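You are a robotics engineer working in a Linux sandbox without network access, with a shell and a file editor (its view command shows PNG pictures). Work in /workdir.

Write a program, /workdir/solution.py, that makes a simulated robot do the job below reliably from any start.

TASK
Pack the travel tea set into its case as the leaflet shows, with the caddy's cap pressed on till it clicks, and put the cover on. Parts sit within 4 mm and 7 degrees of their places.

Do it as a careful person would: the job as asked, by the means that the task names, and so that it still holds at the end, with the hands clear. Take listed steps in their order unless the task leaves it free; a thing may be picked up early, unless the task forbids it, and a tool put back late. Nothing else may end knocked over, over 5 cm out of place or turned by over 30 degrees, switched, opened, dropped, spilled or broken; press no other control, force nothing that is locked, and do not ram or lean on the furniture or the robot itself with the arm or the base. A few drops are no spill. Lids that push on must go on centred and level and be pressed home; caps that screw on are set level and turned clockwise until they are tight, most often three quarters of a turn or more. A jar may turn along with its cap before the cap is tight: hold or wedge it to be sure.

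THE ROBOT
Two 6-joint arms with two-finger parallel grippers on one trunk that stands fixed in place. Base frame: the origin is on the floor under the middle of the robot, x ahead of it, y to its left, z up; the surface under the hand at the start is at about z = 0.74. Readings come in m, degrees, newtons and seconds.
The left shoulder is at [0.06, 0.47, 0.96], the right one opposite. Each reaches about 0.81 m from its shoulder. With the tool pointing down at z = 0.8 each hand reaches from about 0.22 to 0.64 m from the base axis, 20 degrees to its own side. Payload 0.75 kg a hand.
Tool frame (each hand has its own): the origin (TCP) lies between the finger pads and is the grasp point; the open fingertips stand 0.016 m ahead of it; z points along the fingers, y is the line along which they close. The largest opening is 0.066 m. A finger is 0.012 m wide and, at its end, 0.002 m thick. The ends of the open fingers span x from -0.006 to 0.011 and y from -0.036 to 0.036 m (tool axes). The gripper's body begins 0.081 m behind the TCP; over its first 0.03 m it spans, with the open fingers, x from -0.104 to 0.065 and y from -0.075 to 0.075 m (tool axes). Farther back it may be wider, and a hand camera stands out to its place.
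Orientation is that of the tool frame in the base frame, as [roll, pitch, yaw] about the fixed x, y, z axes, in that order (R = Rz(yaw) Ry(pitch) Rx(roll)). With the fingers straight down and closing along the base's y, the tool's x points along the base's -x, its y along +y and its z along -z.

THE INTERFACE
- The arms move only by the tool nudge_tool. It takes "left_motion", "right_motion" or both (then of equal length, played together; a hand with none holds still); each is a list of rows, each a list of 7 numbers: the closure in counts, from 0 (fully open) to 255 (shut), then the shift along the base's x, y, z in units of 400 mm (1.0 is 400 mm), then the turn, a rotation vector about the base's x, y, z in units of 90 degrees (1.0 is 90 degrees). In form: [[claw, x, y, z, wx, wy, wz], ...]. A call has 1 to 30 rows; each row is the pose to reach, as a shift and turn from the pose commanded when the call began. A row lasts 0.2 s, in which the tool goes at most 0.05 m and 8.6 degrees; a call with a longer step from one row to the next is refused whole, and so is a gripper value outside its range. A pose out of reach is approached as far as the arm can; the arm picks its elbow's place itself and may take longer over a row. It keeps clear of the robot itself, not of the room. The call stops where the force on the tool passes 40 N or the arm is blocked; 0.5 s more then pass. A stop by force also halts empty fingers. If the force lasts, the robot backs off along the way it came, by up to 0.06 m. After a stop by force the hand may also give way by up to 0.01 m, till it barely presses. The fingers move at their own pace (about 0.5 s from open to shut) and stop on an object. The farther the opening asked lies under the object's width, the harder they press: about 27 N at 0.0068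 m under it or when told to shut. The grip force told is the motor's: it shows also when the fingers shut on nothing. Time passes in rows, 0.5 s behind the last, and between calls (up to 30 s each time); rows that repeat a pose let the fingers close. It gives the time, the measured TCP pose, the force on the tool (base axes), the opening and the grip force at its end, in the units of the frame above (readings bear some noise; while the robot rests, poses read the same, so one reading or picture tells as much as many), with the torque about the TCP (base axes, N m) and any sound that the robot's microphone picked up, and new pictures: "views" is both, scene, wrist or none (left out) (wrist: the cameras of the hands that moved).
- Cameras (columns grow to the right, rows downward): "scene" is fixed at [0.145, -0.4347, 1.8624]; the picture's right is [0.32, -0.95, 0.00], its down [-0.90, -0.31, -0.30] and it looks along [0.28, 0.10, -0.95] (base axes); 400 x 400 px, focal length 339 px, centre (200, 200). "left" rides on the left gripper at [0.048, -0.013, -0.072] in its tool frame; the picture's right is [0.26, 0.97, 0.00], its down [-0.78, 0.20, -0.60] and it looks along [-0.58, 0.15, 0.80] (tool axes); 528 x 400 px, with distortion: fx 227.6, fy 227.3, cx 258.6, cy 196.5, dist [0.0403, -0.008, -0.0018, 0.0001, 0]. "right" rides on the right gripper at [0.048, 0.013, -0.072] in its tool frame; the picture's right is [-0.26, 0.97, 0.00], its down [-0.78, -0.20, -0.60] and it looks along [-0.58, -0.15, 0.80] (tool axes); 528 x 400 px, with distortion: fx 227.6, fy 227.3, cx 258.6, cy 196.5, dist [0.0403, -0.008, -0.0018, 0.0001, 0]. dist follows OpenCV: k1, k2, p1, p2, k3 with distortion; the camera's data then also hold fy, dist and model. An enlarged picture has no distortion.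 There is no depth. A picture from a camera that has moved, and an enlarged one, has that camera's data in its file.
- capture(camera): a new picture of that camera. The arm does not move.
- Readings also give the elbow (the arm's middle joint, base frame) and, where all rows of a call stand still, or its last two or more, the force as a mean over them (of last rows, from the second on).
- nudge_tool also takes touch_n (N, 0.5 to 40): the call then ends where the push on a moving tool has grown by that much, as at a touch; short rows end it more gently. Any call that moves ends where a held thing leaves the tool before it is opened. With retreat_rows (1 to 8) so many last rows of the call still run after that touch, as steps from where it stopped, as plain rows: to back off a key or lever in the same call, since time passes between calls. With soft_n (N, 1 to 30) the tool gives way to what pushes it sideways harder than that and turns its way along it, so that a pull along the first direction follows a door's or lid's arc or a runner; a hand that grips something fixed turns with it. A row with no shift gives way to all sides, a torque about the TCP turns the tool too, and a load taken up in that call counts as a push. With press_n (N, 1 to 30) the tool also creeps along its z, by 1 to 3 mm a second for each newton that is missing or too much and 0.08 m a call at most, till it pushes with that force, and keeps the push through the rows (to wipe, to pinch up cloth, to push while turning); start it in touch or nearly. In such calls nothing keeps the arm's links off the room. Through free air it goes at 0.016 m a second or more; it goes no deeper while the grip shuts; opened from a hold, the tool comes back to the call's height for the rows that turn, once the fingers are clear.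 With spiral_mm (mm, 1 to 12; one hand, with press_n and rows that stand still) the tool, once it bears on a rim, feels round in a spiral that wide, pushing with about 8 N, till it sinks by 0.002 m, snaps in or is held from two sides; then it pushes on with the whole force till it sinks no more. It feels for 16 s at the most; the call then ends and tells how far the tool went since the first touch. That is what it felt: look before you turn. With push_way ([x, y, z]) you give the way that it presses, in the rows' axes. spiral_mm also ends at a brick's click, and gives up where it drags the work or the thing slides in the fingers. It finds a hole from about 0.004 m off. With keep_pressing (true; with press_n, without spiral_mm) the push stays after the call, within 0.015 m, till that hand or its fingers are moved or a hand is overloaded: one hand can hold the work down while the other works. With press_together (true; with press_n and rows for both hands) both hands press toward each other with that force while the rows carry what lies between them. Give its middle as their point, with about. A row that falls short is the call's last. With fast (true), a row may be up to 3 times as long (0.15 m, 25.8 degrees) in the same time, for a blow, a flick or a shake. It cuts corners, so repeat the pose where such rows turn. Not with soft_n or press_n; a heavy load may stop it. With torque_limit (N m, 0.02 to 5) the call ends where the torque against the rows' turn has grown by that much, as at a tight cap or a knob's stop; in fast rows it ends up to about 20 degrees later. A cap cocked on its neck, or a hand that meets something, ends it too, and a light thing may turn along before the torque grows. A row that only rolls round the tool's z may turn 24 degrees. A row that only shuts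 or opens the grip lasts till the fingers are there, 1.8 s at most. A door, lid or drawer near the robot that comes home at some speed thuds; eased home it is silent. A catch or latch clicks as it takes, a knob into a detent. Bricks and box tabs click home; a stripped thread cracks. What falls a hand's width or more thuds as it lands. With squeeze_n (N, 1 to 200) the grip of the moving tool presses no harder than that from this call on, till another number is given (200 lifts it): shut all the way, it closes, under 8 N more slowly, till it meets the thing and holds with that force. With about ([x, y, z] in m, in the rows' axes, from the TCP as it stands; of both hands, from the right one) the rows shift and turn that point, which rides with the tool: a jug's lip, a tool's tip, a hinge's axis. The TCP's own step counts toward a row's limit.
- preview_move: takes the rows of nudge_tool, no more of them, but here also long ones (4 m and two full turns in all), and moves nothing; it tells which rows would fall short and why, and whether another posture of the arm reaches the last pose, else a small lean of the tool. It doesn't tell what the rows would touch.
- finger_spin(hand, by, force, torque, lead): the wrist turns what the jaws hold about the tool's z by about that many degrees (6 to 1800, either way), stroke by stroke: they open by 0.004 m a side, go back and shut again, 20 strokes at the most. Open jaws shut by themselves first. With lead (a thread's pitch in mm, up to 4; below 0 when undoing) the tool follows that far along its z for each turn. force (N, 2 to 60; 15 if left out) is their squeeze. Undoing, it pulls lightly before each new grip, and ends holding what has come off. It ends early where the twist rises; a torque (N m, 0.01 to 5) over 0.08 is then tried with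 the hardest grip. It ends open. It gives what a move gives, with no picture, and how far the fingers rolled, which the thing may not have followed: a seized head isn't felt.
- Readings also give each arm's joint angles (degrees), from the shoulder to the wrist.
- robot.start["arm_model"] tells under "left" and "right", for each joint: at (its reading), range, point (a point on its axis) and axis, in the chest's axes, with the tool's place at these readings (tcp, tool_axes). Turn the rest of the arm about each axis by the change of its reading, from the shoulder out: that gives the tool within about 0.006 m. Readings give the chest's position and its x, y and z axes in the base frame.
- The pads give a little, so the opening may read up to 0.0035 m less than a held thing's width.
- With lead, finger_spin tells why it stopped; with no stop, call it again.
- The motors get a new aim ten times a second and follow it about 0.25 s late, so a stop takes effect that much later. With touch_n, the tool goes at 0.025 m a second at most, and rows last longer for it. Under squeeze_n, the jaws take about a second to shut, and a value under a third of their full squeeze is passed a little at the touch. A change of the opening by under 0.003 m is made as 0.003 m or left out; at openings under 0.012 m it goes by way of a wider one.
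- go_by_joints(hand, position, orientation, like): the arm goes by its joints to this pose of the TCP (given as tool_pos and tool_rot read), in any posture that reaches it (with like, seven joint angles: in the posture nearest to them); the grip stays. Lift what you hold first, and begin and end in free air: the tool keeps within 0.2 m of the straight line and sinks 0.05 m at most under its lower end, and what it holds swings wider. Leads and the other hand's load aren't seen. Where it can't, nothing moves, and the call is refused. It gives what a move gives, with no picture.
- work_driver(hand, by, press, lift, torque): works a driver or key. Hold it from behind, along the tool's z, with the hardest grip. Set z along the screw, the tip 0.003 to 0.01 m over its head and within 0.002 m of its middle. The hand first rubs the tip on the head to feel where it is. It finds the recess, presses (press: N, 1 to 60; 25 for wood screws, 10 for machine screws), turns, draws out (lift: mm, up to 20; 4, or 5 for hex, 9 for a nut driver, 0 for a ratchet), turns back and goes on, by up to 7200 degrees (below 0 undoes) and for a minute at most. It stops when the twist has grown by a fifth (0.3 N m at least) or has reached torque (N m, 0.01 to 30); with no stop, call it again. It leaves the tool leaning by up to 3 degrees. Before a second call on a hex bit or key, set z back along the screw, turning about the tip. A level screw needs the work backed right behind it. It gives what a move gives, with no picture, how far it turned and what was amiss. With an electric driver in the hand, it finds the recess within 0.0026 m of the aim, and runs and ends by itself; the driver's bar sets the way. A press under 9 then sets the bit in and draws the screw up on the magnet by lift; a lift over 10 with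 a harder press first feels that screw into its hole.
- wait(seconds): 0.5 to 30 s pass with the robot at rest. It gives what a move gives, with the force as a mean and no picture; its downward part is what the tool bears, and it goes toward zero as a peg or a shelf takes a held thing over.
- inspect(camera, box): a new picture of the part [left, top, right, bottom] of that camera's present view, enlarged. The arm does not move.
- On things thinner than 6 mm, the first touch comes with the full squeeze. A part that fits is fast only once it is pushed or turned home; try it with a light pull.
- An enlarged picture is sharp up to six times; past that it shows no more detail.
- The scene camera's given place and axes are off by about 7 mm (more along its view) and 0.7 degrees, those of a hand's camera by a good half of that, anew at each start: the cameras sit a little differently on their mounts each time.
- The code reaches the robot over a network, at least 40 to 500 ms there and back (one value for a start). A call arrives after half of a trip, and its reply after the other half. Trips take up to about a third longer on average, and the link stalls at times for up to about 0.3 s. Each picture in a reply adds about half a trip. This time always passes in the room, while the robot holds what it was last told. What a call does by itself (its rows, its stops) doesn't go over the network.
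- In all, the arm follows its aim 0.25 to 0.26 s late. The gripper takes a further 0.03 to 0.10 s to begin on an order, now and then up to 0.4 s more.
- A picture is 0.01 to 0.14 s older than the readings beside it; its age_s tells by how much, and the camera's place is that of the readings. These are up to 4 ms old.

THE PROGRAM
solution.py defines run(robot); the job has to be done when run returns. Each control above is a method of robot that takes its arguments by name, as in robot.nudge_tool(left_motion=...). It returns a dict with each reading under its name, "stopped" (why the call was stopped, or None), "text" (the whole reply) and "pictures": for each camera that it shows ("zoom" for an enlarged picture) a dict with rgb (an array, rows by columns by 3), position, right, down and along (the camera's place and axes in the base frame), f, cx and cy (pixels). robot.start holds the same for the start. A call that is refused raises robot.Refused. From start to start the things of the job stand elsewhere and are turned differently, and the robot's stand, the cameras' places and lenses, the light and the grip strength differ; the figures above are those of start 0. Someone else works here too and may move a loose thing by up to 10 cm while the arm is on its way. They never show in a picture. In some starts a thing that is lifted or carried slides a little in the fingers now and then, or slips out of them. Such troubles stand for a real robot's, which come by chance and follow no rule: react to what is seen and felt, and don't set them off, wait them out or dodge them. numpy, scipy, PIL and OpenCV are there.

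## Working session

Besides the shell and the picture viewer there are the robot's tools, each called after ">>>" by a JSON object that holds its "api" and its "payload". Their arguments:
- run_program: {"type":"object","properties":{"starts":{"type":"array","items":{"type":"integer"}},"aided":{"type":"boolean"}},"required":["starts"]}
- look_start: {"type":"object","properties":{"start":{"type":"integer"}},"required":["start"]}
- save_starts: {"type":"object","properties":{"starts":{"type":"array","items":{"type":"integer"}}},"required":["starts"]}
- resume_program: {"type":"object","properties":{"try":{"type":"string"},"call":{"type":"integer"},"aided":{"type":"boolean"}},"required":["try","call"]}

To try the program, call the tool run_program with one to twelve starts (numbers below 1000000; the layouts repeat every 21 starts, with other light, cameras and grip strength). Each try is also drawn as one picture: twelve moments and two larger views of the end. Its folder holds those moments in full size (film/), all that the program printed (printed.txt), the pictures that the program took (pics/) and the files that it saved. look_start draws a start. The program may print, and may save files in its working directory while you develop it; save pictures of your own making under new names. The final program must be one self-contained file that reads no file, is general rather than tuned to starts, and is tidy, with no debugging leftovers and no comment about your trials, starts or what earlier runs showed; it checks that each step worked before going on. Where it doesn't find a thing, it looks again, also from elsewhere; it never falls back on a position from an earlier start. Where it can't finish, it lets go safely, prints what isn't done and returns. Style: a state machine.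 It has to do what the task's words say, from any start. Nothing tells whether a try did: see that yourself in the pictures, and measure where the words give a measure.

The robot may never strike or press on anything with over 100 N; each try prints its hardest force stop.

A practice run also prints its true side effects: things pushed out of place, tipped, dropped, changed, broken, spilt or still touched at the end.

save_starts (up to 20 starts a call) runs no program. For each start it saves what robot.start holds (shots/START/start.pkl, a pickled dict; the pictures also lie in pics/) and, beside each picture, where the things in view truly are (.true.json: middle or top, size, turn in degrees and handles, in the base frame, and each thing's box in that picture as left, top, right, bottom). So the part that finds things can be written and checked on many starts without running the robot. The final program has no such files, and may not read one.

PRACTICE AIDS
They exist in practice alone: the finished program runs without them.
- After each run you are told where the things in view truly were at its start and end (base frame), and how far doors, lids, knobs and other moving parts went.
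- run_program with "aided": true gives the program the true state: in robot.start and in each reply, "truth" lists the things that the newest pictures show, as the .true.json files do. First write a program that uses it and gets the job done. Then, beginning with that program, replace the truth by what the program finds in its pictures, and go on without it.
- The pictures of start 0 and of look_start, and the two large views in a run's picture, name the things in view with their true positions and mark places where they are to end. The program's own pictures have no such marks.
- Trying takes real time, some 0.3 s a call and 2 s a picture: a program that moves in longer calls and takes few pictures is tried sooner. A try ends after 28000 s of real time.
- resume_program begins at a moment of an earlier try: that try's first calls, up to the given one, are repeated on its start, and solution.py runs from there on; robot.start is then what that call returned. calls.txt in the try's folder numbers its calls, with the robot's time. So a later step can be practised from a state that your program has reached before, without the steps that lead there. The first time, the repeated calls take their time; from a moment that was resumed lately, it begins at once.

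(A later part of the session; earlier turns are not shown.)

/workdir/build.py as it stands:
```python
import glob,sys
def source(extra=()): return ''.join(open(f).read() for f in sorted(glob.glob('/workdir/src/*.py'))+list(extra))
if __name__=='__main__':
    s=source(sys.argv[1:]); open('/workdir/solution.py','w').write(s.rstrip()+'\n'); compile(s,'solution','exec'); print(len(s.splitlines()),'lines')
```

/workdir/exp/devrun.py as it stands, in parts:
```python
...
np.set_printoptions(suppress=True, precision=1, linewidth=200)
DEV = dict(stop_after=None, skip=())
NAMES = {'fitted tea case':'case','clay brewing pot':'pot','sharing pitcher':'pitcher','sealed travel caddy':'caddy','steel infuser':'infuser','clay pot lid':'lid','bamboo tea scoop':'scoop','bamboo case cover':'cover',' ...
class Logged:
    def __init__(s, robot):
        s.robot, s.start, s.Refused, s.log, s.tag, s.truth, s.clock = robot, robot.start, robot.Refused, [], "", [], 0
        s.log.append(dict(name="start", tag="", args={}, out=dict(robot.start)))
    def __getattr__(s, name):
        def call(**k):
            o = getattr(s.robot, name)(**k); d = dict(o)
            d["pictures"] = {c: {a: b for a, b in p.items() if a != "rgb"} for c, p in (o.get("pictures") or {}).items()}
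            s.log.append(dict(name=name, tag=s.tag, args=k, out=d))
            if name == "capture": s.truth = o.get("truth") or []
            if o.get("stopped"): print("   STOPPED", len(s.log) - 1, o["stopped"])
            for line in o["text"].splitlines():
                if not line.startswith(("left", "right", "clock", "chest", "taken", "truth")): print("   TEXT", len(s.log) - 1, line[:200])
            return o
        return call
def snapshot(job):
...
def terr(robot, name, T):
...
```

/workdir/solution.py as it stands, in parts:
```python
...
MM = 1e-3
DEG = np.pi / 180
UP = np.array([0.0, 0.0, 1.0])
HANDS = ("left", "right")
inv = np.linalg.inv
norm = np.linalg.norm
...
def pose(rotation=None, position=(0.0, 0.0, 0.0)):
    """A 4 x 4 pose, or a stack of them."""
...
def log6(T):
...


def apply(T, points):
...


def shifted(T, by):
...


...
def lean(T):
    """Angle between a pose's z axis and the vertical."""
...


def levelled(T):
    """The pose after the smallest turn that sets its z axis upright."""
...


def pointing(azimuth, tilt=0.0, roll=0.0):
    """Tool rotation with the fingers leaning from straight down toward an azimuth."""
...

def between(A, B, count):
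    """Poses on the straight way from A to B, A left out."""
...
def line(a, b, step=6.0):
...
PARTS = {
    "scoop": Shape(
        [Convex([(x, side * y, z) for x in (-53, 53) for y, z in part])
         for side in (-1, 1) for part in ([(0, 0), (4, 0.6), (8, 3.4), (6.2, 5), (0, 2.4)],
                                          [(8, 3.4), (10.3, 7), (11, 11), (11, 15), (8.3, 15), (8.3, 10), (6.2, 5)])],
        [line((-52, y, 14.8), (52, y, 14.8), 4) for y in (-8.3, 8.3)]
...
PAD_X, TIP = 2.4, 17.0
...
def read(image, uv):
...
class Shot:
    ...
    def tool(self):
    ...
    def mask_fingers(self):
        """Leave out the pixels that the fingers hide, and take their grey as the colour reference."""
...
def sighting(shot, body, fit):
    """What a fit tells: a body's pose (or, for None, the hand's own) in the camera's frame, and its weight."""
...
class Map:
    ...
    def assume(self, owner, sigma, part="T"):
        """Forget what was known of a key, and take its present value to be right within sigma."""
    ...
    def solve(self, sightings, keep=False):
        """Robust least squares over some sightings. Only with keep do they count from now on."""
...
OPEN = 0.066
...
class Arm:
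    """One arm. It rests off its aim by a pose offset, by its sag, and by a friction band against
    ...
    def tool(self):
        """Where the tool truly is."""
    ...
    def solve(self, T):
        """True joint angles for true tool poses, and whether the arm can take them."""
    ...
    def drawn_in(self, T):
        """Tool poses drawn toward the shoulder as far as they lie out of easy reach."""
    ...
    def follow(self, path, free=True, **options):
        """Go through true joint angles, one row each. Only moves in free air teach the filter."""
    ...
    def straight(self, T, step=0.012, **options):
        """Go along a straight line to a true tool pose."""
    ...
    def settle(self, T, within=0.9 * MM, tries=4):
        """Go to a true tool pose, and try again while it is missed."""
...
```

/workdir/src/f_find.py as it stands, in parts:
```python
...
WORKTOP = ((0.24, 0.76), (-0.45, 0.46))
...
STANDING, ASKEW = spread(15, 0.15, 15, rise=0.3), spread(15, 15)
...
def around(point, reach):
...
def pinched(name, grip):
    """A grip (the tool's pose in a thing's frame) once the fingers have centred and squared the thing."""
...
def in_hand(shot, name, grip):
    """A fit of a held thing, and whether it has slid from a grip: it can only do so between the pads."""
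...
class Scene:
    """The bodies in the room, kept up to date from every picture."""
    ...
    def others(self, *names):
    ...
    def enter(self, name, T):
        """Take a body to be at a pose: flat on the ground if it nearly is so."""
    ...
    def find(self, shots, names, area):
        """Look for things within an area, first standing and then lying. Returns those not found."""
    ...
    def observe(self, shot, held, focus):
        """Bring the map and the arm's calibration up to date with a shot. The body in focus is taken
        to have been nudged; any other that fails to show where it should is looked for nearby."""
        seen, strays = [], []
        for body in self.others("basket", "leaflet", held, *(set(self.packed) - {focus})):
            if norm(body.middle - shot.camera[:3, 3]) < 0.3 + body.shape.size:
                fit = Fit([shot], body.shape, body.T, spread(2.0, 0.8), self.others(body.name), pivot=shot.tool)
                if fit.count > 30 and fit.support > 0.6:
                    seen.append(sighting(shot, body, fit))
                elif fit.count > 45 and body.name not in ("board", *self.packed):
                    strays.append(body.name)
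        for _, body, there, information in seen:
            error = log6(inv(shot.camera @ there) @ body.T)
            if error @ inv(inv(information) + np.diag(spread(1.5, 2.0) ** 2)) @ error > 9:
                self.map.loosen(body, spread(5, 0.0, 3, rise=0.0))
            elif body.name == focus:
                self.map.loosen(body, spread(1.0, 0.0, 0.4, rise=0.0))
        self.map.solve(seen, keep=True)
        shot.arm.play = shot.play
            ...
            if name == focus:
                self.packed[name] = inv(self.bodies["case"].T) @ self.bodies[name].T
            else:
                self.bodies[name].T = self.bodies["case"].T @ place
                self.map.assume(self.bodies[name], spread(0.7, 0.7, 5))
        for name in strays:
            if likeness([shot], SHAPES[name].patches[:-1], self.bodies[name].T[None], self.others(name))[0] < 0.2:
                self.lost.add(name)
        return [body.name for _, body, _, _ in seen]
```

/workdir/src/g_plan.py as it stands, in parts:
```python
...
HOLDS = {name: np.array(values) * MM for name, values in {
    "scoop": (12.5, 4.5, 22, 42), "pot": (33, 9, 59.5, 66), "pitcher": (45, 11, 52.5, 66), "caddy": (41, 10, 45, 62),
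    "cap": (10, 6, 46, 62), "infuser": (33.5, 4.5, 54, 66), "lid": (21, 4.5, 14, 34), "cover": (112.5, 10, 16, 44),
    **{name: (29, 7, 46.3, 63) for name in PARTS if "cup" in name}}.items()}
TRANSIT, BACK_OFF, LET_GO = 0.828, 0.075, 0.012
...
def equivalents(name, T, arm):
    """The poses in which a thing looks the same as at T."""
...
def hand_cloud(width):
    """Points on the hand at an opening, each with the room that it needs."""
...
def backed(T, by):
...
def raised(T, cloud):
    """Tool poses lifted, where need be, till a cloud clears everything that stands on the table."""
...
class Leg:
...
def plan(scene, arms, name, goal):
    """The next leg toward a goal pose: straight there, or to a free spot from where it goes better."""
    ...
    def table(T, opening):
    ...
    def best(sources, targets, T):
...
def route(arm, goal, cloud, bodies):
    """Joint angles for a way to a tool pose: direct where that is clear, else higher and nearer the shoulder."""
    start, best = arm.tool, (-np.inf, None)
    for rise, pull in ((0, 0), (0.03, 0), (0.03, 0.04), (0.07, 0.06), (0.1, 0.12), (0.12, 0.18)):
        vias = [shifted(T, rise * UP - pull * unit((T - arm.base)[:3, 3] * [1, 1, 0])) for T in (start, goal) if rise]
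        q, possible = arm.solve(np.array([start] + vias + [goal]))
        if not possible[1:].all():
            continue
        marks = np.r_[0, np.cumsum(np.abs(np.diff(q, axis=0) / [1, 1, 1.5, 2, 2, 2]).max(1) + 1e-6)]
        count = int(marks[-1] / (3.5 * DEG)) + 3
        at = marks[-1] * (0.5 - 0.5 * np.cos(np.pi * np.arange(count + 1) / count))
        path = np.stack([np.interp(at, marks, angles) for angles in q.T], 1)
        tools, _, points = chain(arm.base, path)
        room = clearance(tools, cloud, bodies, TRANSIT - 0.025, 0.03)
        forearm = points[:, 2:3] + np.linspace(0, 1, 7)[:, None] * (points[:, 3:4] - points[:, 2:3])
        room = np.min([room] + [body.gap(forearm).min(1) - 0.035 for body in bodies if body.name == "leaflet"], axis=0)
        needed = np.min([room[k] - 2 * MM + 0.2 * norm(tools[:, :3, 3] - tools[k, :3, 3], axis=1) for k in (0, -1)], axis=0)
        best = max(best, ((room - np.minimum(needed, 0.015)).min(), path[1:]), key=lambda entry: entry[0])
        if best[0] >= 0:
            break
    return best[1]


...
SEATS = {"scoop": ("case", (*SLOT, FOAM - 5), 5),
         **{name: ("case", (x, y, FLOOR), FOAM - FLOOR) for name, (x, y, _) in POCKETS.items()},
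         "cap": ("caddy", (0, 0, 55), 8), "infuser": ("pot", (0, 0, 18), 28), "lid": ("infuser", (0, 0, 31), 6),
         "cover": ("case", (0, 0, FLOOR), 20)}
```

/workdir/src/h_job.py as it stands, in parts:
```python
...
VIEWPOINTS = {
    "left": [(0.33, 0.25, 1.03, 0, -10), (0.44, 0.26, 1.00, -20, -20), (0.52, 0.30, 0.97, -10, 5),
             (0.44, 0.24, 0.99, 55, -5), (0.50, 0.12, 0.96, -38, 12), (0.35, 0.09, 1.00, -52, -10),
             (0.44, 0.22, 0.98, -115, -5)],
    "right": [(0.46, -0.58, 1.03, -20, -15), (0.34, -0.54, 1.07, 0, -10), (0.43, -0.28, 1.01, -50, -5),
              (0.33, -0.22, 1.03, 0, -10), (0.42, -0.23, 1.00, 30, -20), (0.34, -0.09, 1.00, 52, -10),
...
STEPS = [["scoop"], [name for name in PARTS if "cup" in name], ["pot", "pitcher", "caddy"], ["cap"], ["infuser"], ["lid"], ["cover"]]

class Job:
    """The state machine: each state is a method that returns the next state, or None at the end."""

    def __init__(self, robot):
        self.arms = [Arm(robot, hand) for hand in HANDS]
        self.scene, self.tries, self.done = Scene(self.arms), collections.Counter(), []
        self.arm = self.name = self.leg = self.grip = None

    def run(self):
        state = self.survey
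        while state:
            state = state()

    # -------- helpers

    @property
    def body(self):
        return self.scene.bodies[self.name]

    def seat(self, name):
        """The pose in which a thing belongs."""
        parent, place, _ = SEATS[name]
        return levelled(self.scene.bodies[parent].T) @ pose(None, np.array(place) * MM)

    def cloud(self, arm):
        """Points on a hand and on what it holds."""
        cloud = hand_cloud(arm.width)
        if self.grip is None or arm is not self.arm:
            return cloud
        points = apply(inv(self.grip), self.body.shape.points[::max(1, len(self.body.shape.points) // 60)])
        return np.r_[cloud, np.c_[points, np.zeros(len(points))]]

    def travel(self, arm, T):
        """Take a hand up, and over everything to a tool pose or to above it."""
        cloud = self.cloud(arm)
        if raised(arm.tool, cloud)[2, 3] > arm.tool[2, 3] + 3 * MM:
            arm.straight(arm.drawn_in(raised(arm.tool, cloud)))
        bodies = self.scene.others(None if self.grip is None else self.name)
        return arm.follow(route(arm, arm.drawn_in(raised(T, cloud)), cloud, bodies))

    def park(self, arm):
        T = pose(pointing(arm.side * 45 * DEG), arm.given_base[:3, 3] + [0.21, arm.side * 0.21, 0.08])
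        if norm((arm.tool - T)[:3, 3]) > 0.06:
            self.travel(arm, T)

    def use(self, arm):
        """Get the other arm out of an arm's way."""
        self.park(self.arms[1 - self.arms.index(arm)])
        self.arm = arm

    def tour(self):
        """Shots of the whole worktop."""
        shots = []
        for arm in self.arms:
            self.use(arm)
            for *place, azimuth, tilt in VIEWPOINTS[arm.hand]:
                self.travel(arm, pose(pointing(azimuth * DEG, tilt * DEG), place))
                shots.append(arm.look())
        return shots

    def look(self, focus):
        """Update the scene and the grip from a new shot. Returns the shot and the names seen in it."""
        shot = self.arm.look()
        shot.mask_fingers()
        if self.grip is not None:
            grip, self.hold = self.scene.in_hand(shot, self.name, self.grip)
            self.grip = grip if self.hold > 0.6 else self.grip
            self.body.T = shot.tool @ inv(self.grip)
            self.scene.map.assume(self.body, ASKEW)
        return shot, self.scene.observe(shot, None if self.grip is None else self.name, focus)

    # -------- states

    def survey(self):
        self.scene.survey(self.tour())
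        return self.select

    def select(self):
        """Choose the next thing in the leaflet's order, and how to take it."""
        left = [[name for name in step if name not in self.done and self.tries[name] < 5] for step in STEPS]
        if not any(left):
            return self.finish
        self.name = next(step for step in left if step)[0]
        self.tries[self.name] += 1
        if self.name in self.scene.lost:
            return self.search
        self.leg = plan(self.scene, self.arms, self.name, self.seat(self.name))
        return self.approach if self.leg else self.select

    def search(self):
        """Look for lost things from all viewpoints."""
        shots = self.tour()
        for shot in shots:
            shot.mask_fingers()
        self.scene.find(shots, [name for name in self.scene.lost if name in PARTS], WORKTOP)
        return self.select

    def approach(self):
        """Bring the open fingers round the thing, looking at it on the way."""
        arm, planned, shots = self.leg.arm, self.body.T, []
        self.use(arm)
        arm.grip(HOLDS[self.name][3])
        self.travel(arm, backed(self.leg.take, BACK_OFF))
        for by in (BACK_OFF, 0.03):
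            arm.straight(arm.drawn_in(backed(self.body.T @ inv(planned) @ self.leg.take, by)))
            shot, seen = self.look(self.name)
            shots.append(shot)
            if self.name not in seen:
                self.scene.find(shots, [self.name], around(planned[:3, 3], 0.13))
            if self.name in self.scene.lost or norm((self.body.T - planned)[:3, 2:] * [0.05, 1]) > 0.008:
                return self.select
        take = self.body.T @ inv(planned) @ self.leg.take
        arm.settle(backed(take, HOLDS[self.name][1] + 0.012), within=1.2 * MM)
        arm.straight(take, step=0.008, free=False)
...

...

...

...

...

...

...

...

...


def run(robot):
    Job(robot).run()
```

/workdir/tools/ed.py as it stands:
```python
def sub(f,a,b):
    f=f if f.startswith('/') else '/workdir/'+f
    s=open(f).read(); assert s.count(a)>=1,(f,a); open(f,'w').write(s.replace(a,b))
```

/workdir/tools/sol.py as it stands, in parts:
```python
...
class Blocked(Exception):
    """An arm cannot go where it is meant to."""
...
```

View /workdir/out/m1.png

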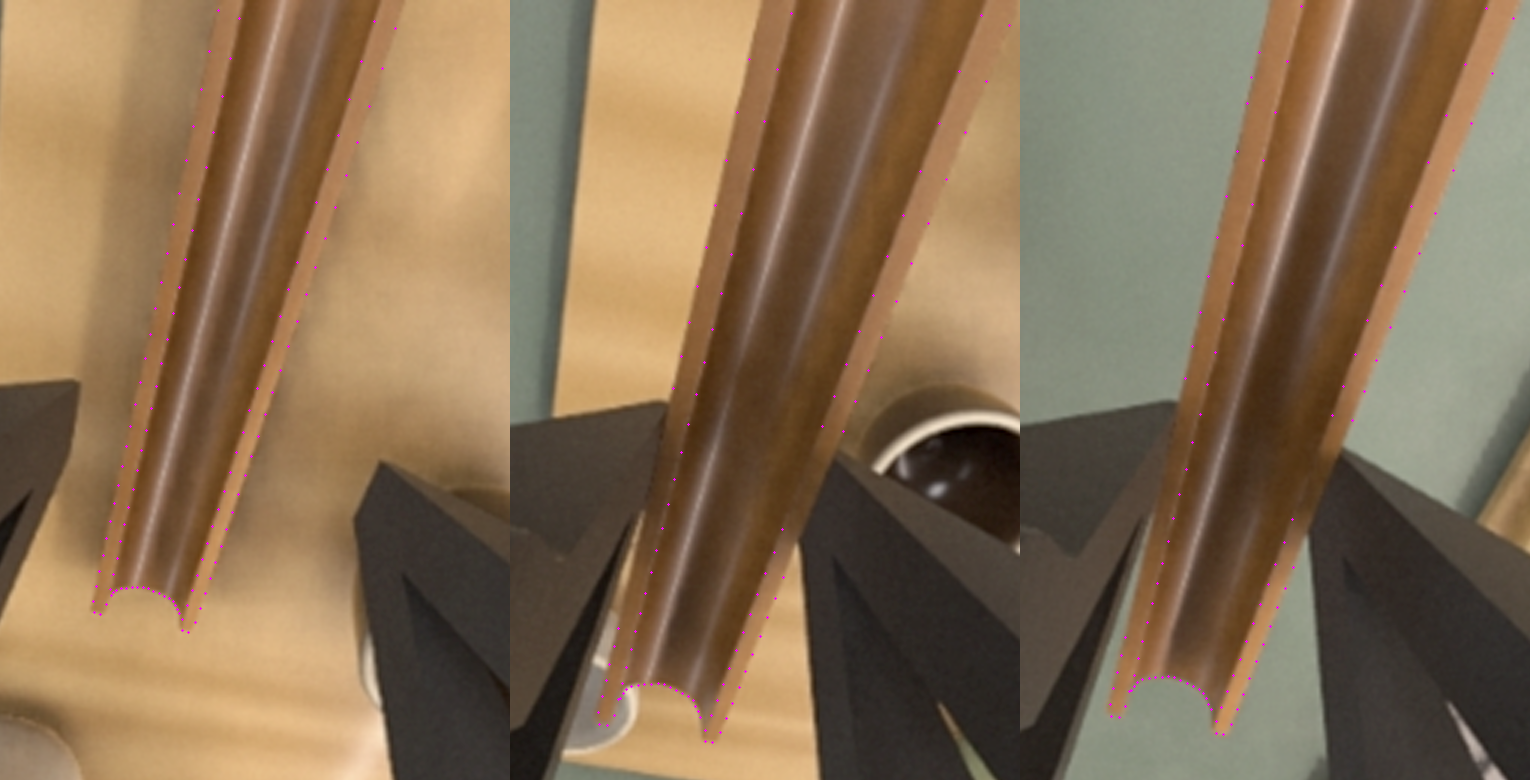

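```bash
cd /workdir/tools && python - <<'E'
s=open('../src/h_job.py').read()
a=s.index('class Job:')
s=s[:a]+'''class Job:
    """The state machine: each state is a method that returns the next state, or None at the end."""

    def __init__(self, robot):
        self.arms, self.refused = [Arm(robot, hand) for hand in HANDS], robot.Refused
        self.scene, self.tries, self.done = Scene(self.arms), collections.Counter(), []
        self.arm, self.name, self.leg, self.grip, self.grasped = self.arms[0], None, None, None, None

    def run(self):
        state = self.survey
        while state:
            state = self.step(state)

    def step(self, state):
        try:
            return state()
        except (Blocked, self.refused):
            self.tries["blocked"] += 1
            return self.recover if self.tries["blocked"] < 12 else None

    # -------- helpers

    @property
    def body(self):
        return self.scene.bodies[self.name]

    def seat(self, name):
        """The pose in which a thing belongs."""
        parent, place, _ = SEATS[name]
        return levelled(self.scene.bodies[parent].T) @ pose(None, np.array(place) * MM)

    def holding(self):
        return abs(self.arm.width + 1.5 * MM - HOLDS[self.name][2]) < 5 * MM

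    def cloud(self):
        """Points on the working hand and on what it holds."""
        cloud = hand_cloud(self.arm.width)
        if self.grip is None:
            return cloud
        points = apply(inv(self.grip), self.body.shape.points[::max(1, len(self.body.shape.points) // 60)])
        return np.r_[cloud, np.c_[points, np.zeros(len(points))]]

    def lift(self):
        """Take the working hand up till it clears all that stands on the table."""
        T = raised(self.arm.tool, self.cloud())
        if T[2, 3] > self.arm.tool[2, 3] + 3 * MM:
            self.arm.follow(self.arm.solve(self.arm.drawn_in(between(self.arm.tool, T, 9)))[0])

    def travel(self, T):
        """Take the working hand over everything to a tool pose, or to above it."""
        self.lift()
        cloud, bodies = self.cloud(), self.scene.others(None if self.grip is None else self.name)
        self.arm.follow(route(self.arm, self.arm.drawn_in(raised(T, cloud)), cloud, bodies))

    def park(self, arm):
        self.arm, side = arm, arm.side
        T = pose(pointing(side * 45 * DEG), arm.given_base[:3, 3] + [0.21, side * 0.21, 0.08])
        if norm((arm.tool - T)[:3, 3]) > 0.06:
            self.travel(T)

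    def use(self, arm):
        """Get the other arm out of an arm's way."""
        self.park(self.arms[1 - self.arms.index(arm)])
        self.arm = arm

    def tour(self):
        """Shots of the whole worktop."""
        shots = []
        for arm in self.arms:
            self.use(arm)
            for *place, azimuth, tilt in VIEWPOINTS[arm.hand]:
                self.travel(pose(pointing(azimuth * DEG, tilt * DEG), place))
                shots.append(arm.look())
        return shots

    def look(self, focus):
        """Update the scene and the grip from a new shot. Returns the shot and the fits made in it."""
        shot = self.arm.look()
        shot.mask_fingers()
        if self.grip is None:
            return shot, self.scene.observe(shot, None, focus)
        fit, slid = in_hand(shot, self.name, self.grasped)
        self.grip = inv(fit.T) @ shot.tool if fit.support > 0.6 else self.grip
        self.grasped = self.grip if slid else self.grasped
        self.body.T = shot.tool @ inv(self.grip)
        self.scene.map.assume(self.body, ASKEW)
        return shot, {**self.scene.observe(shot, self.name, focus), self.name: fit}

    # -------- states

    def survey(self):
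        self.scene.survey(self.tour())
        return self.select

    def select(self):
        """Choose the next thing in the leaflet's order, and how to take it."""
        left = [[name for name in step if name not in self.done and self.tries[name] < 5] for step in STEPS]
        if not any(left):
            return self.finish
        self.name = next(step for step in left if step)[0]
        self.tries[self.name] += 1
        if self.name in self.scene.lost:
            return self.search
        self.leg = plan(self.scene, self.arms, self.name, self.seat(self.name))
        return self.approach if self.leg else self.select

    def search(self):
        """Look for lost things from all viewpoints."""
        shots = self.tour()
        for shot in shots:
            shot.mask_fingers()
        self.scene.find(shots, [name for name in self.scene.lost if name in PARTS], WORKTOP)
        return self.select

    def approach(self):
        """Bring the open fingers round the thing, looking at it on the way."""
        arm, planned, shots = self.leg.arm, self.body.T, []
        self.use(arm)
        arm.grip(HOLDS[self.name][3])
        self.travel(backed(self.leg.take, BACK_OFF))
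        for by in (BACK_OFF, 0.03):
            arm.straight(arm.drawn_in(backed(self.body.T @ inv(planned) @ self.leg.take, by)))
            shot, fits = self.look(self.name)
            shots.append(shot)
            if self.name not in fits:
                self.scene.find(shots, [self.name], around(planned[:3, 3], 0.13))
            if self.name in self.scene.lost or norm((self.body.T - planned)[:3, 2:] * [0.05, 1]) > 0.008:
                return self.select
        take = self.body.T @ inv(planned) @ self.leg.take
        arm.settle(backed(take, HOLDS[self.name][1] + 0.012), within=1.2 * MM)
        arm.straight(take, step=0.008, free=False)
        return self.grasp

    def grasp(self):
        arm = self.arm
        grip = pinched(self.name, inv(self.body.T) @ arm.tool)
        arm.grip(0.0)
        if not self.holding():
            arm.grip(HOLDS[self.name][3])
            arm.straight(arm.drawn_in(backed(arm.tool, BACK_OFF)))
            return self.select
        self.grip = self.grasped = grip
        self.scene.packed.pop(self.name, None)
        return self.carry

    def carry(self):
        self.lift()
        self.travel(self.leg.leave)
        return self.set_down if self.holding() else self.recover

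    def set_down(self):
        """Line the thing up over its place by eye, lower it and let go."""
        arm, leg = self.arm, self.leg
        parent, _, depth = SEATS[self.name] if leg.goal is None else (None, None, 0)
        rest = leg.leave @ inv(leg.grip)

        def aim(height):
            place = (self.seat(self.name) if parent else leg.goal)[:3, 3]
            R = rest[:3, :3]
            if parent and not self.body.shape.round:
                R = max(equivalents(self.name, self.seat(self.name), arm), key=lambda T: T[:3, 0] @ rest[:3, 0])[:3, :3]
            return pose(R, place + height * MM * UP) @ self.grip

        self.look(parent)
        for height in (22, 7) if parent else (12,):
            arm.straight(arm.drawn_in(aim(depth + height)))
            self.look(parent)
        arm.settle(aim(depth + 4))
        for height in np.linspace(depth + 4, 0, int(depth / 8) + 2)[1:]:
            arm.straight(aim(height), step=0.004, free=False)
            if arm.tool[2, 3] > aim(height)[2, 3] + 3 * MM:
                break
        self.scene.enter(self.name, arm.tool @ inv(self.grip))
        return self.release

    def release(self):
        arm = self.arm
        arm.grip(min(HOLDS[self.name][2] + LET_GO, OPEN))
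        self.grip = None
        arm.straight(arm.drawn_in(backed(arm.tool, 0.05)), step=0.008, free=False)
        return self.check

    def check(self):
        """See where the thing has come to rest."""
        if self.leg.goal is None:
            self.scene.packed[self.name] = inv(self.scene.bodies["case"].T) @ self.body.T
        self.look(self.name)
        if self.leg.goal is not None:
            self.tries[self.name] -= 0.5
            return self.select
        if self.name == "cap":
            return self.press
        self.done.append(self.name)
        return self.select

    def press(self):
        """Push the cap home with the shut fingertips."""
        arm = self.arm
        R = arm.tool[:3, :3]
        corner = np.array([PAD_X - 5.1 * np.clip(R[2, 0] / 0.1, -1, 1), 0.0, TIP]) * MM
        touch = pose(R, apply(self.body.T, self.body.shape.height * UP) - R @ corner)
        arm.grip(0.0)
        arm.settle(shifted(touch, 6 * MM * UP))
        arm.heard = ""
        for depth in np.arange(0, 18, 2.0):
            arm.follow([arm.solve(shifted(touch, -depth * MM * UP))[0]], free=False)
            if "click" in arm.heard:
                break
        arm.straight(shifted(touch, 0.03 * UP), free=False)
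        arm.grip(OPEN)
        self.look(self.name)
        self.done.append(self.name)
        return self.select

    def recover(self):
        """After a stop: rise, and go on with what is in the hand, or look for what has left it."""
        if self.grip is not None and not self.holding():
            self.grip = None
            self.scene.lost.add(self.name)
        self.lift()
        return self.survey if not self.scene.bodies else self.select if self.grip is None else self.carry

    def finish(self):
        for arm in self.arms:
            self.park(arm)
        print("Not done:", [name for name in SEATS if name not in self.done])


def run(robot):
    Job(robot).run()


'''
open('../src/h_job.py','w').write(s)
from ed import sub
sub('src/f_find.py','''        seen, strays = [], []
''','''        seen, strays, fits = [], [], {}
''')
sub('src/f_find.py','''                    seen.append(sighting(shot, body, fit))
                elif''','''                    seen.append(sighting(shot, body, fit))
                    fits[body.name] = fit
                elif''')
sub('src/f_find.py','''        return [body.name for _, body, _, _ in seen]
''','''        return fits
''')
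sub('src/g_plan.py','''    return best[1]
''','''    if best[0] < -0.012:
        raise Blocked("no free way")
    return best[1]
''')
s=open('../exp/devrun.py').read()
s=s[:s.index('def run(robot):')].replace('DEV = dict(stop_after=None, skip=())','DEV = dict(stops=0, calls=700, cpu=400, wall=1500, until=None, quiet=False)\nDEV.update(eval(open("/workdir/exp/devcfg.txt").read())) if False else None\nclass Abort(Exception): pass')
s=s.replace('''            if o.get("stopped"): print("   STOPPED", len(s.log) - 1, o["stopped"])
''','''            s.stops += bool(o.get("stopped") and "left the" not in o["stopped"])
''').replace('s.truth, s.clock = robot, robot.start, robot.Refused, [], "", [], 0','s.truth, s.stops, s.t0, s.c0 = robot, robot.start, robot.Refused, [], "", [], 0, time.time(), time.process_time()')
s=s.replace('''("left", "right", "clock", "chest", "taken", "truth")): print("   TEXT", len(s.log) - 1, line[:200])
''','''("left_", "right_", "left joints", "right joints", "clock", "chest", "taken", "truth", "stops so")): print("   TEXT", len(s.log) - 1, line[:130])
            if s.stops > DEV["stops"] or len(s.log) > DEV["calls"] or time.process_time() - s.c0 > DEV["cpu"] or time.time() - s.t0 > DEV["wall"]: raise Abort()
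''')
s=s.replace('DEV.update(eval(open("/workdir/exp/devcfg.txt").read())) if False else None\n','DEV.update(DEVCFG)\n')
s+='''def run(robot):
    robot = Logged(robot); job = Job(robot); snaps = {}
    out = []
    look0 = Job.look
    def look(s, focus, *a, **k):
        snaps["look", len(robot.log)] = (focus, snapshot(s))
        r = look0(s, focus, *a, **k); B = s.scene.bodies; F = r[1]
        print("   look %d: %d seen%s" % (len(robot.log) - 1, len(F), " LOST %s" % s.scene.lost if s.scene.lost else ""),
              "| %s %s %s" % (focus, "%.2f" % F[focus].support if focus in F else "UNSEEN", terr(robot, focus, B[focus].T)) if focus else "",
              "| held %.2f %s grip %s" % (F[s.name].support, terr(robot, s.name, s.arm.tool @ inv(s.grip)), log6(inv(s.leg.grip) @ s.grip) / [MM, MM, MM, DEG, DEG, DEG]) if s.grip is not None else "")
        return r
    Job.look = look
    state = job.survey
    try:
        while state:
            robot.tag = state.__name__; snaps["state", len(robot.log) - 1, state.__name__] = snapshot(job)
            a = job.arm
            if state.__name__ == "approach":
                g = job.leg; print("== %s %s cost %.1f tilt %.0f/%.0f %s" % (job.name, g.arm.hand, g.cost, 180 - lean(g.take) / DEG, 180 - lean(g.leave) / DEG, "seat" if g.goal is None else np.round(g.goal[:3, 3], 3).tolist()),
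                                   "t=%.0f cpu=%.0f wall=%.0f" % (max(a.reply["clock"] for a in job.arms), time.process_time() - robot.c0, time.time() - robot.t0))
            elif state.__name__ not in ("select", "grasp", "check", "set_down"):
                print("%d %s" % (len(robot.log) - 1, state.__name__), "w=%.1f f=%s" % (a.width / MM, np.array(a.reply[a.hand + "_contact_force"])))
            if DEV["until"] in job.done: break
            state = job.step(state)
    except Exception:
        print(traceback.format_exc()[-900:])
    Job.look = look0
    pickle.dump((robot.log, snaps), open("log.pkl", "wb"))
    print("END calls=%d t=%.0f cpu=%.0f wall=%.0f" % (len(robot.log), max(a.reply["clock"] for a in job.arms), time.process_time() - robot.c0, time.time() - robot.t0), dict(job.tries))
'''
open('../exp/devrun.py','w').write(s)
open('../build.py','w').write('''import glob,sys
def source(extra=()): return ''.join(open(f).read() for f in sorted(glob.glob('/workdir/src/*.py'))+list(extra))
if __name__=='__main__':
    # python build.py            -> the final program;   python build.py dev "stops=0, until='scoop'"  -> with the harness
    s=source()
    if len(sys.argv)>1: s+='DEVCFG = dict(%s)\\n'%''.join(sys.argv[2:])+open('/workdir/exp/devrun.py').read()
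    open('/workdir/solution.py','w').write(s.rstrip()+'\\n'); compile(s,'solution','exec'); print(len(s.splitlines()),'lines')
''')
E
cd .. && python build.py dev "wall=700, until='blue cup'"
```

```text
1587 lines
```

>>> {"api": "run_program", "payload": {"starts": [8], "aided": true}}

```text
start 8: the program ran to its end; ended at 430 s after 186 calls; force stops 0; side effects: tc cup green is still touched; picture: runs/017_start8/film.png
truly, at the start (base frame, m): fitted tea case middle [0.504, -0.164, 0.753], turned -90.0 degrees; clay brewing pot middle [0.58, 0.17, 0.771], turned -90.0 degrees; sharing pitcher middle [0.676, 0.252, 0.77], turned 112.0 degrees; sealed travel caddy middle [0.664, 0.147, 0.771], turned -158.0 degrees; tasting cup middle [0.472, 0.076, 0.765], turned -153.0 degrees; tasting cup middle [0.42, 0.262, 0.765], turned -90.0 degrees; tasting cup middle [0.316, 0.102, 0.765], turned -65.0 degrees; tasting cup middle [0.4, 0.193, 0.765], turned -91.0 degrees; steel infuser middle [0.55, 0.078, 0.766], turned -20.0 degrees; clay pot lid middle [0.533, 0.266, 0.761], turned -39.0 degrees; bamboo tea scoop middle [0.34, 0.22, 0.755], turned -90.0 degrees; bamboo case cover middle [0.537, -0.52, 0.8], turned -160.0 degrees; travel caddy cap middle [0.464, 0.157, 0.756], turned 94.0 degrees; tea ware board middle [0.46, 0.17, 0.744], turned -90.0 degrees; checked towel middle [0.394, 0.5, 0.762], its own corners [[0.302, 0.599, 0.771], [0.302, 0.393, 0.774], [0.489, 0.406, 0.746], [0.5, 0.617, 0.746]], 36% lying open; bamboo washing basket middle [0.5, 0.5, 0.777], turned -90.0 degrees
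truly, at the end (base frame, m): fitted tea case middle [0.504, -0.164, 0.753], turned -90.0 degrees; sharing pitcher middle [0.676, 0.252, 0.77], turned 112.0 degrees; tasting cup middle [0.453, -0.03, 0.791], turned 153.0 degrees; tasting cup middle [0.42, 0.262, 0.765], turned -90.0 degrees; tasting cup middle [0.316, 0.102, 0.765], turned -66.0 degrees; tasting cup middle [0.4, 0.193, 0.765], turned -92.0 degrees; clay pot lid middle [0.533, 0.266, 0.761], turned -39.0 degrees; bamboo tea scoop middle [0.432, -0.161, 0.771], turned 90.0 degrees; bamboo case cover middle [0.537, -0.52, 0.8], turned -160.0 degrees; travel caddy cap middle [0.464, 0.157, 0.756], turned 94.0 degrees; tea ware board middle [0.46, 0.17, 0.744], turned -90.0 degrees; travel tea set leaflet middle [0.734, -0.148, 0.873], turned -90.0 degrees
0.3  2.5]
151 carry w=44.4 f=[ 16.8 -18.1  -2.8]
   look 153: 2 seen | case 0.84 [0.6 2.3 0.1] tilt 0/0 yaw 0.1 | held 0.72 [0.8 1.9 0.2] tilt 2/1 grip [-1.3 -1.2  3.7 20.4 -0.2 44.8]
   look 155: 2 seen | case 0.81 [0.4 1.6 0.1] tilt 0/0 yaw 0.3 | held 0.67 [-0.4  1.1  0.4] tilt 1/1 grip [-1.3 -1.3  3.1 19.4 -0.4 44.8]
   look 157: 2 seen | case 0.84 [1.2 1.2 0.1] tilt 0/0 yaw 0.1 | held 0.73 [-0.5  1.2  0.2] tilt 1/2 grip [-1.3 -1.3  3.1 19.7 -0.6 44.7]
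157 recover w=44.4 f=[10.  -8.1  0.4]
158 carry w=43.8 f=[ 10.3 -10.8  -4.1]
   look 160: 2 seen | case 0.83 [0.4 1.7 0.1] tilt 0/0 yaw 0.0 | held 0.67 [ 1.   1.6 -0.4] tilt 3/3 grip [-1.6 -2.9  6.6 20.2  2.8 45.2]
   look 162: 2 seen | case 0.81 [0.3 1.5 0.1] tilt 0/0 yaw 0.3 | held 0.68 [-0.4  1.2 -0.3] tilt 1/0 grip [-1.6 -3.2  6.5 19.4  2.8 45.4]
   look 164: 2 seen | case 0.80 [0.7 2.2 0.1] tilt 0/0 yaw 0.4 | held 0.77 [-0.2  1.1 -0.1] tilt 0/2 grip [-1.6 -3.2  6.4 19.5  2.9 45.3]
164 recover w=43.8 f=[-3.3  4.4  1.7]
165 carry w=42.9 f=[ 7.6 -7.8 -4.5]
   look 167: 2 seen | case 0.84 [0.3 2.1 0.1] tilt 0/0 yaw 0.1 | held 0.71 [ 0.1  1.2 -0.6] tilt 6/6 grip [-1.7 -4.5  9.7 19.   5.7 45.8]
   look 169: 2 seen | case 0.82 [0.1 1.5 0.1] tilt 0/0 yaw 0.3 | held 0.76 [-0.6  1.6  0.2] tilt 1/1 grip [-1.7 -4.8  9.6 17.9  5.9 46. ]
   look 171: 2 seen | case 0.87 [0.2 2.6 0.1] tilt 0/0 yaw 0.2 | held 0.80 [-0.4  0.6  1. ] tilt 0/1 grip [-1.7 -4.7  9.6 18.1  5.9 45.9]
171 recover w=42.9 f=[ 6.1 -6.5  1.7]
172 carry w=42.9 f=[ 2.1 -2.7 -5. ]
   look 175: 2 seen | case 0.83 [0.2 2.2 0.1] tilt 0/0 yaw 0.0 | held 0.66 [0.  1.6 0.8] tilt 7/6 grip [-1.7 -5.  11.3 18.9  6.4 45.9]
   look 177: 2 seen | case 0.85 [0.6 2.3 0.1] tilt 0/0 yaw 0.3 | held 0.73 [ 0.2  1.2 -0.5] tilt 0/1 grip [-1.8 -4.8  9.6 18.   5.7 46. ]
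   look 179: 2 seen | case 0.86 [0.3 2.6 0.1] tilt 0/0 yaw 0.3 | held 0.82 [-0.2  1.2  0.1] tilt 0/1 grip [-1.8 -4.8  9.5 17.9  5.9 46. ]
179 recover w=42.9 f=[-12.2  15.3   1.8]
180 carry w=42.9 f=[ 10.7 -13.4  -3.4]
   look 182: 2 seen | case 0.82 [0.3 2.1 0.1] tilt 0/0 yaw 0.1 | held 0.69 [-0.   1.9  0. ] tilt 6/6 grip [-1.8 -4.7  9.8 18.9  5.6 45.8]
   look 184: 2 seen | case 0.84 [0.5 2.4 0.1] tilt 0/0 yaw 0.2 | held 0.72 [ 0.2  1.4 -0.3] tilt 0/1 grip [-1.8 -4.9  9.6 18.1  5.7 45.9]
   look 186: 2 seen | case 0.85 [0.3 2.5 0.1] tilt 0/0 yaw 0.3 | held 0.80 [ 0.3  1.2 -0.1] tilt 0/1 grip [-1.8 -4.9  9.5 18.1  5.7 45.9]
END calls=187 t=429 cpu=45 wall=468 {'scoop': 1.5, 'green cup': 1, 'blocked': 12}
```

```bash
cd /workdir && head -62 runs/017_start8/printed.txt | cut -c1-190; cd tools; python lg.py 017 74 112
```

```text
0 survey w=66.0 f=[-0.2 -0.3  0.5]
== scoop left cost 0.1 tilt 0/0 [0.31, -0.045, 0.74] t=78 cpu=23 wall=115
   look 42: 5 seen | scoop 0.90 [-3.1  0.8  0.4] tilt 0/0 yaw 0.3 
   look 44: 4 seen | scoop 0.94 [-3.8  0.8  0.3] tilt 0/0 yaw 0.5 
47 carry w=20.9 f=[-0.4  0.6  5.8]
   look 50: 2 seen  | held 0.89 [-1.7 -1.7 -0.8] tilt 0/1 yaw 0.3 grip [-0.2 -0.4 -1.2 -0.5 -0.5  0.4]
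   look 52: 1 seen  | held 0.90 [-0.7 -0.2 -0.8] tilt 1/2 yaw 0.9 grip [-0.4 -0.4 -1.3 -0.3 -0.3  0.3]
54 release w=20.9 f=[-5.1 11.2  2.2]
   look 57: 2 seen | scoop 0.92 [-1.1  0.   0.3] tilt 0/0 yaw -0.2 
== scoop right cost 0.2 tilt 0/0 seat t=147 cpu=25 wall=195
   look 65: 5 seen | scoop 0.95 [-1.2 -0.8  0.2] tilt 0/0 yaw 0.0 
   look 67: 4 seen | scoop 0.97 [-1.7 -0.9 -0.1] tilt 0/0 yaw -0.0 
70 carry w=20.9 f=[0.8 0.9 5.1]
   look 74: 4 seen | case 0.75 [-1.  -0.4 -0.1] tilt 0/0 yaw 0.5 | held 0.88 [-1.3 -0.1 -2.3] tilt 0/0 yaw 0.3 grip [   3.9   -0.2    0.1   -0.3   -0.2 -179.9]
   look 77: 3 seen | case 0.86 [-1.3 -0.2 -0.1] tilt 0/0 yaw 0.4 | held 0.87 [-1.  -4.1 -0.8] tilt 0/0 yaw 0.3 grip [  3.3  -0.2  -0.1   0.7   0.2 180. ]
   look 79: 2 seen | case 0.82 [-0.7 -0.1 -0.1] tilt 0/0 yaw 0.1 | held 0.88 [-0.4 -3.5  0.3] tilt 1/1 yaw 0.4 grip [   3.7   -0.2   -0.1   -0.3   -0.2 -180. ]
82 release w=20.9 f=[-1.8 -0.3  6.7]
   look 85: 3 seen | scoop 0.83 [-1.4 -5.5 -1.6] tilt 0/3 yaw 0.5 
== green cup left cost 2.1 tilt 26/26 seat t=212 cpu=26 wall=279
   look 93: 5 seen | green cup 0.90 [-1.1  0.9  0. ] tilt 0/0 
   look 95: 3 seen | green cup 0.88 [-0.7  1.1  0.2] tilt 0/0 
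98 carry w=45.1 f=[-2.6  4.4  1.6]
   look 101: 2 seen | case 0.84 [ 0.   2.3 -0.1] tilt 0/0 yaw 0.1 | held 0.74 [-0.5  1.6 -0.3] tilt 0/0 grip [-1.   0.6  1.1 21.4  0.1 44.7]
   look 103: 2 seen | case 0.85 [ 0.6  1.  -0.1] tilt 0/0 yaw 0.1 | held 0.67 [-1.1  1.1  0.5] tilt 0/1 grip [-1.   0.4  0.6 20.5  0.  44.8]
   look 105: 2 seen | case 0.81 [ 0.6  2.1 -0. ] tilt 0/0 yaw 0.3 | held 0.70 [-0.8  0.9 -0.6] tilt 1/2 grip [-0.9  0.7  0.3 20.8 -0.3 44.7]
105 recover w=45.1 f=[-6.5  8.6  2.1]
106 carry w=45.1 f=[ 3.1 -3.7 -5.1]
   look 109: 2 seen | case 0.84 [ 0.2  2.  -0. ] tilt 0/0 yaw 0.1 | held 0.70 [-0.1  1.6 -0. ] tilt 1/0 grip [-1.2  0.6  1.  21.4 -0.1 44.7]
   look 111: 2 seen | case 0.83 [ 0.   1.9 -0. ] tilt 0/0 yaw 0.4 | held 0.67 [-0.9  1.7 -0.2] tilt 1/1 grip [-1.1  0.3  0.6 20.6 -0.1 44.7]
   look 113: 2 seen | case 0.78 [ 0.1  1.4 -0. ] tilt 0/0 yaw 0.4 | held 0.73 [-0.5  1.   0.1] tilt 0/2 grip [-1.1  0.4  0.4 20.7 -0.2 44.7]
113 recover w=45.1 f=[-2.5  4.7  3.5]
114 carry w=45.1 f=[ 13.8 -15.7  -2.2]
   look 117: 2 seen | case 0.83 [0.1 1.7 0. ] tilt 0/0 yaw 0.1 | held 0.72 [-0.3  1.  -0.6] tilt 0/1 grip [-1.2  0.4  1.1 21.4 -0.2 44.7]
   look 119: 2 seen | case 0.82 [-0.1  1.3  0. ] tilt 0/0 yaw 0.4 | held 0.69 [-1.   1.5  0.8] tilt 1/1 grip [-1.2  0.2  0.7 20.4 -0.2 44.8]
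   look 121: 2 seen | case 0.78 [0.5 2.  0. ] tilt 0/0 yaw 0.5 | held 0.75 [-0.4  1.4 -0.1] tilt 0/1 grip [-1.2  0.3  0.6 20.8 -0.2 44.7]
121 recover w=45.1 f=[-1.6  3.5  2.1]
122 carry w=44.4 f=[ 3.  -1.7 -5. ]
   look 125: 2 seen | case 0.84 [0.2 2.  0. ] tilt 0/0 yaw 0.1 | held 0.73 [-0.5  1.8 -0.6] tilt 1/1 grip [-1.  -0.9  3.7 20.5  0.1 44.8]
   look 127: 2 seen | case 0.81 [0.  1.6 0. ] tilt 0/0 yaw 0.4 | held 0.69 [-1.2  0.9  0.2] tilt 0/1 grip [-1.  -0.9  3.3 19.9  0.  44.8]
   look 129: 2 seen | case 0.77 [0.6 2.1 0. ] tilt 0/0 yaw 0.4 | held 0.72 [-0.   1.3 -0.5] tilt 0/1 grip [-0.9 -0.9  3.1 19.7 -0.  44.7]
129 recover w=44.4 f=[-1.5  0.8  2.3]
130 carry w=44.4 f=[ 5.4 -4.8 -4.8]
   look 132: 2 seen | case 0.81 [0.3 2.1 0. ] tilt 0/0 yaw 0.2 | held 0.71 [-0.1  1.4  0. ] tilt 2/1 grip [-1.2 -1.   3.9 20.5  0.  44.8]
   look 134: 2 seen | case 0.82 [0.  1.6 0. ] tilt 0/0 yaw 0.3 | held 0.68 [-0.3  1.4 -0. ] tilt 0/1 grip [-1.1 -1.1  3.3 19.6  0.  44.8]
   look 136: 2 seen | case 0.80 [0.6 2.  0. ] tilt 0/0 yaw 0.4 | held 0.72 [-0.1  1.  -0.7] tilt 0/1 grip [-1.  -1.   3.1 19.6 -0.1 44.8]
136 recover w=44.4 f=[-0.9  2.1  1.3]
137 carry w=44.4 f=[ 6.9 -7.1 -3.5]
   look 139: 2 seen | case 0.83 [0.2 2.1 0.1] tilt 0/0 yaw 0.1 | held 0.68 [ 0.1  1.4 -0. ] tilt 1/1 grip [-1.2 -1.1  3.8 20.5 -0.1 44.8]
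   look 141: 2 seen | case 0.80 [0.1 1.6 0.1] tilt 0/0 yaw 0.3 | held 0.67 [-0.5  1.3 -0.3] tilt 0/1 grip [-1.2 -1.1  3.3 19.9 -0.2 44.8]
   look 143: 2 seen | case 0.82 [0.8 2.  0.1] tilt 0/0 yaw 0.3 | held 0.76 [0.3 1.  0.3] tilt 0/1 grip [-1.2 -1.2  3.4 20.  -0.2 44.7]
143 recover w=44.4 f=[ 6.  -6.4  2.2]
144 carry w=44.4 f=[ 17.  -18.4  -1.7]
   look 146: 2 seen | case 0.83 [0.7 2.  0.1] tilt 0/0 yaw 0.1 | held 0.72 [ 0.8  1.6 -0.2] tilt 1/1 grip [-1.3 -1.1  3.6 20.4 -0.2 44.8]
   look 148: 2 seen | case 0.81 [0.7 2.  0.1] tilt 0/0 yaw 0.4 | held 0.68 [-0.1  1.2 -0.3] tilt 1/0 grip [-1.2 -1.2  3.  19.7 -0.4 44.7]
   look 150: 2 seen | case 0.82 [1.  2.3 0.1] tilt 0/0 yaw 0.4 | held 0.77 [-0.4  1.5  0.4] tilt 0/1 grip [-1.2 -1.3  3.4 20.  -0.3 44.7]
150 recover w=44.4 f=[-9.8 10.3  2.5]
151 carry w=44.4 f=[ 16.8 -18.1  -2.8]
   look 153: 2 seen | case 0.84 [0.6 2.3 0.1] tilt 0/0 yaw 0.1 | held 0.72 [0.8 1.9 0.2] tilt 2/1 grip [-1.3 -1.2  3.7 20.4 -0.2 44.8]
   look 155: 2 seen | case 0.81 [0.4 1.6 0.1] tilt 0/0 yaw 0.3 | held 0.67 [-0.4  1.1  0.4] tilt 1/1 grip [-1.3 -1.3  3.1 19.4 -0.4 44.8]
   look 157: 2 seen | case 0.84 [1.2 1.2 0.1] tilt 0/0 yaw 0.1 | held 0.73 [-0.5  1.2  0.2] tilt 1/2 grip [-1.3 -1.3  3.1 19.7 -0.6 44.7]
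157 recover w=44.4 f=[10.  -8.1  0.4]
158 carry w=43.8 f=[ 10.3 -10.8  -4.1]
74 capture set_down
75 set_down r 19 d [ -3.  -4. -32.] [ -0.   3. -96.] p [ 434.  -163.5  832. ] q [39. 35. 83.  1. 62. 44.] f [2. 1. 4.] w20.9  
76 set_down r 19 d [ -0.  -3. -18.] [ -1.   1. -85.] p [ 433.2 -166.3  812.2] q [ 39.  36.  85.   1.  59. 129.] f [4. 3. 3.] w20.9  
77 capture set_down
78 set_down r 4 d [ -4.   5. -16.] [-0.  0.  1.] p [ 429.8 -167.3  795.7] q [ 39.  38.  85.   1.  58. 129.] f [-4. -4.  2.] w20.9  
79 capture set_down
80 set_down r 3 d [10. -0.  1.] [ 1. -1. -1.] p [ 433.7 -164.2  794.4] q [ 39.  38.  85.   1.  57. 130.] f [-7. -5.  1.] w20.9  
81 set_down r 3 d [-5. -5. -5.] [-1.  1.  1.] p [ 432.4 -166.   793. ] q [ 39.  39.  85.   1.  58. 130.] f [-1.  1.  2.] w20.9  
82 set_down r 5 d [ 1.  0. -9.] [ 0. -0. -0.] p [ 432.8 -166.5  786.1] q [ 39.  39.  85.   1.  57. 130.] f [-2. -0.  7.] w20.9  
83 release r 2 d [0. 0. 0.] [0. 0. 0.] p [ 433.1 -166.3  786.1] q [ 39.  39.  85.   1.  57. 130.] f [1. 1. 1.] w33.9  
84 release r 9 d [ 4.  7. 69.] [ 1. -2.  0.] p [ 433.5 -165.7  836.3] q [ 39.  34.  83.   1.  63. 130.] f [-1. -1. -6.] w33.9  
85 capture check
86 approach r 11 d [-0. -0.  9.] [ 0. -0.  0.] p [ 433.8 -165.4  844.5] q [ 39.  34.  82.   1.  65. 130.] f [-1.  0. -5.] w33.9  
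87 approach r 15 d [  -3. -379.  126.] [-2. -1. 26.] p [ 440.4 -537.7  982.8] q [-11.   7.  96.   1.  77.  54.] f [10. -1.  1.] w33.9  
88 approach r 14 d [-171. -137.   57.] [-1. -1. 19.] p [ 269.5 -676.5 1043.5] q [-46. -12. 106.   2.  86.   0.] f [ 7. -4.  2.] w33.9  
89 approach l 2 d [0. 0. 0.] [0. 0. 0.] p [ 266.5  684.8 1040.8] q [-44. -13. 108.  -4.  83.   0.] f [ 3.  0. -0.] w62.9  
90 approach l 15 d [ 247. -254.  -90.] [  5. -14. -52.] p [505.9 433.5 947.3] q [  6.  10. 101.  -4.  53.  -0.] f [-9.  1. -1.] w62.9  
91 approach l 15 d [ -67. -349.  -90.] [ -6. -10. -41.] p [441.6  88.4 855.2] q [46. 28. 95. -4. 28. -0.] f [-6.  7.  2.] w62.9  
92 approach l 3 d [4. 4. 0.] [-0.  0.  1.] p [442.6  89.5 854.8] q [46. 28. 95. -4. 29. -0.] f [-8.  7.  1.] w62.9  
93 capture approach
94 approach l 6 d [ 11. -19. -38.] [-0. -0.  0.] p [456.9  76.2 816.4] q [46. 36. 91. -5. 26.  1.] f [-7.  8.  4.] w62.9  
95 capture approach
96 approach l 3 d [ 3. -4. -9.] [-0. -0. -0.] p [460.3  72.5 807.1] q [46. 37. 90. -5. 25.  2.] f [-6.  8.  4.] w62.9  
97 approach l 5 d [  6.  -6. -17.] [-0.  0. -0.] p [466.8  66.1 790.1] q [46. 41. 87. -5. 24.  2.] f [-7. 10.  3.] w62.9  
98 grasp l 2 d [0. 0. 0.] [0. 0. 0.] p [467.4  64.4 791. ] q [46. 41. 87. -5. 24.  2.] f [-3.  4.  2.] w45.1  
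99 carry l 11 d [ 4.  2. 94.] [-1. -1.  1.] p [468.4  66.4 867.3] q [46. 33. 85. -5. 34.  2.] f [-1.  0. -6.] w45.1  
100 carry l 14 d [  -0. -138.   -7.] [ 2.  1. -8.] p [475.  -71.4 871.4] q [54. 59. 34. -4. 59. -0.] f [-14.  19.  -1.] w45.1  
101 capture set_down
102 set_down l 12 d [ -9.  27. -49.] [  6.  -1. -48.] p [459.1 -47.5 823.7] q [ 47.  64.  32.  18.  68. -62.] f [-16.  15.   0.] w45.1  
103 capture set_down
104 set_down l 4 d [ -3.  -7. -15.] [-0. -0.  1.] p [461.5 -51.  809.9] q [ 47.  66.  32.  18.  65. -61.] f [-6.  9.  2.] w45.1  
105 capture set_down
106 recover l 11 d [ 0.  5. 71.] [-1. -1.  1.] p [457.5 -48.1 860.9] q [ 48.  61.  32.  18.  70. -60.] f [ 3. -4. -5.] w45.1  
107 carry l 11 d [-4.  2. -4.] [ 1.  1. -0.] p [456.1 -46.3 861.7] q [ 48.  60.  33.  18.  70. -59.] f [ 19. -19.  -2.] w45.1  
108 carry l 13 d [ 14. -27.   9.] [-6.  2. 48.] p [473.4 -72.4 868.8] q [54. 59. 34. -4. 59. -0.] f [ 17. -22.  -1.] w45.1  
109 capture set_down
110 set_down l 12 d [ -8.  27. -60.] [  6.  -1. -49.] p [458.6 -47.7 825.2] q [ 47.  64.  32.  19.  68. -62.] f [-16.  17.   1.] w45.1  
111 capture set_down
112 set_down l 4 d [ -4.  -6. -18.] [ 0. -0.  0.] p [460.1 -51.5 811.5] q [ 48.  65.  32.  18.  66. -61.] f [-2.  5.  4.] w45.1  
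```

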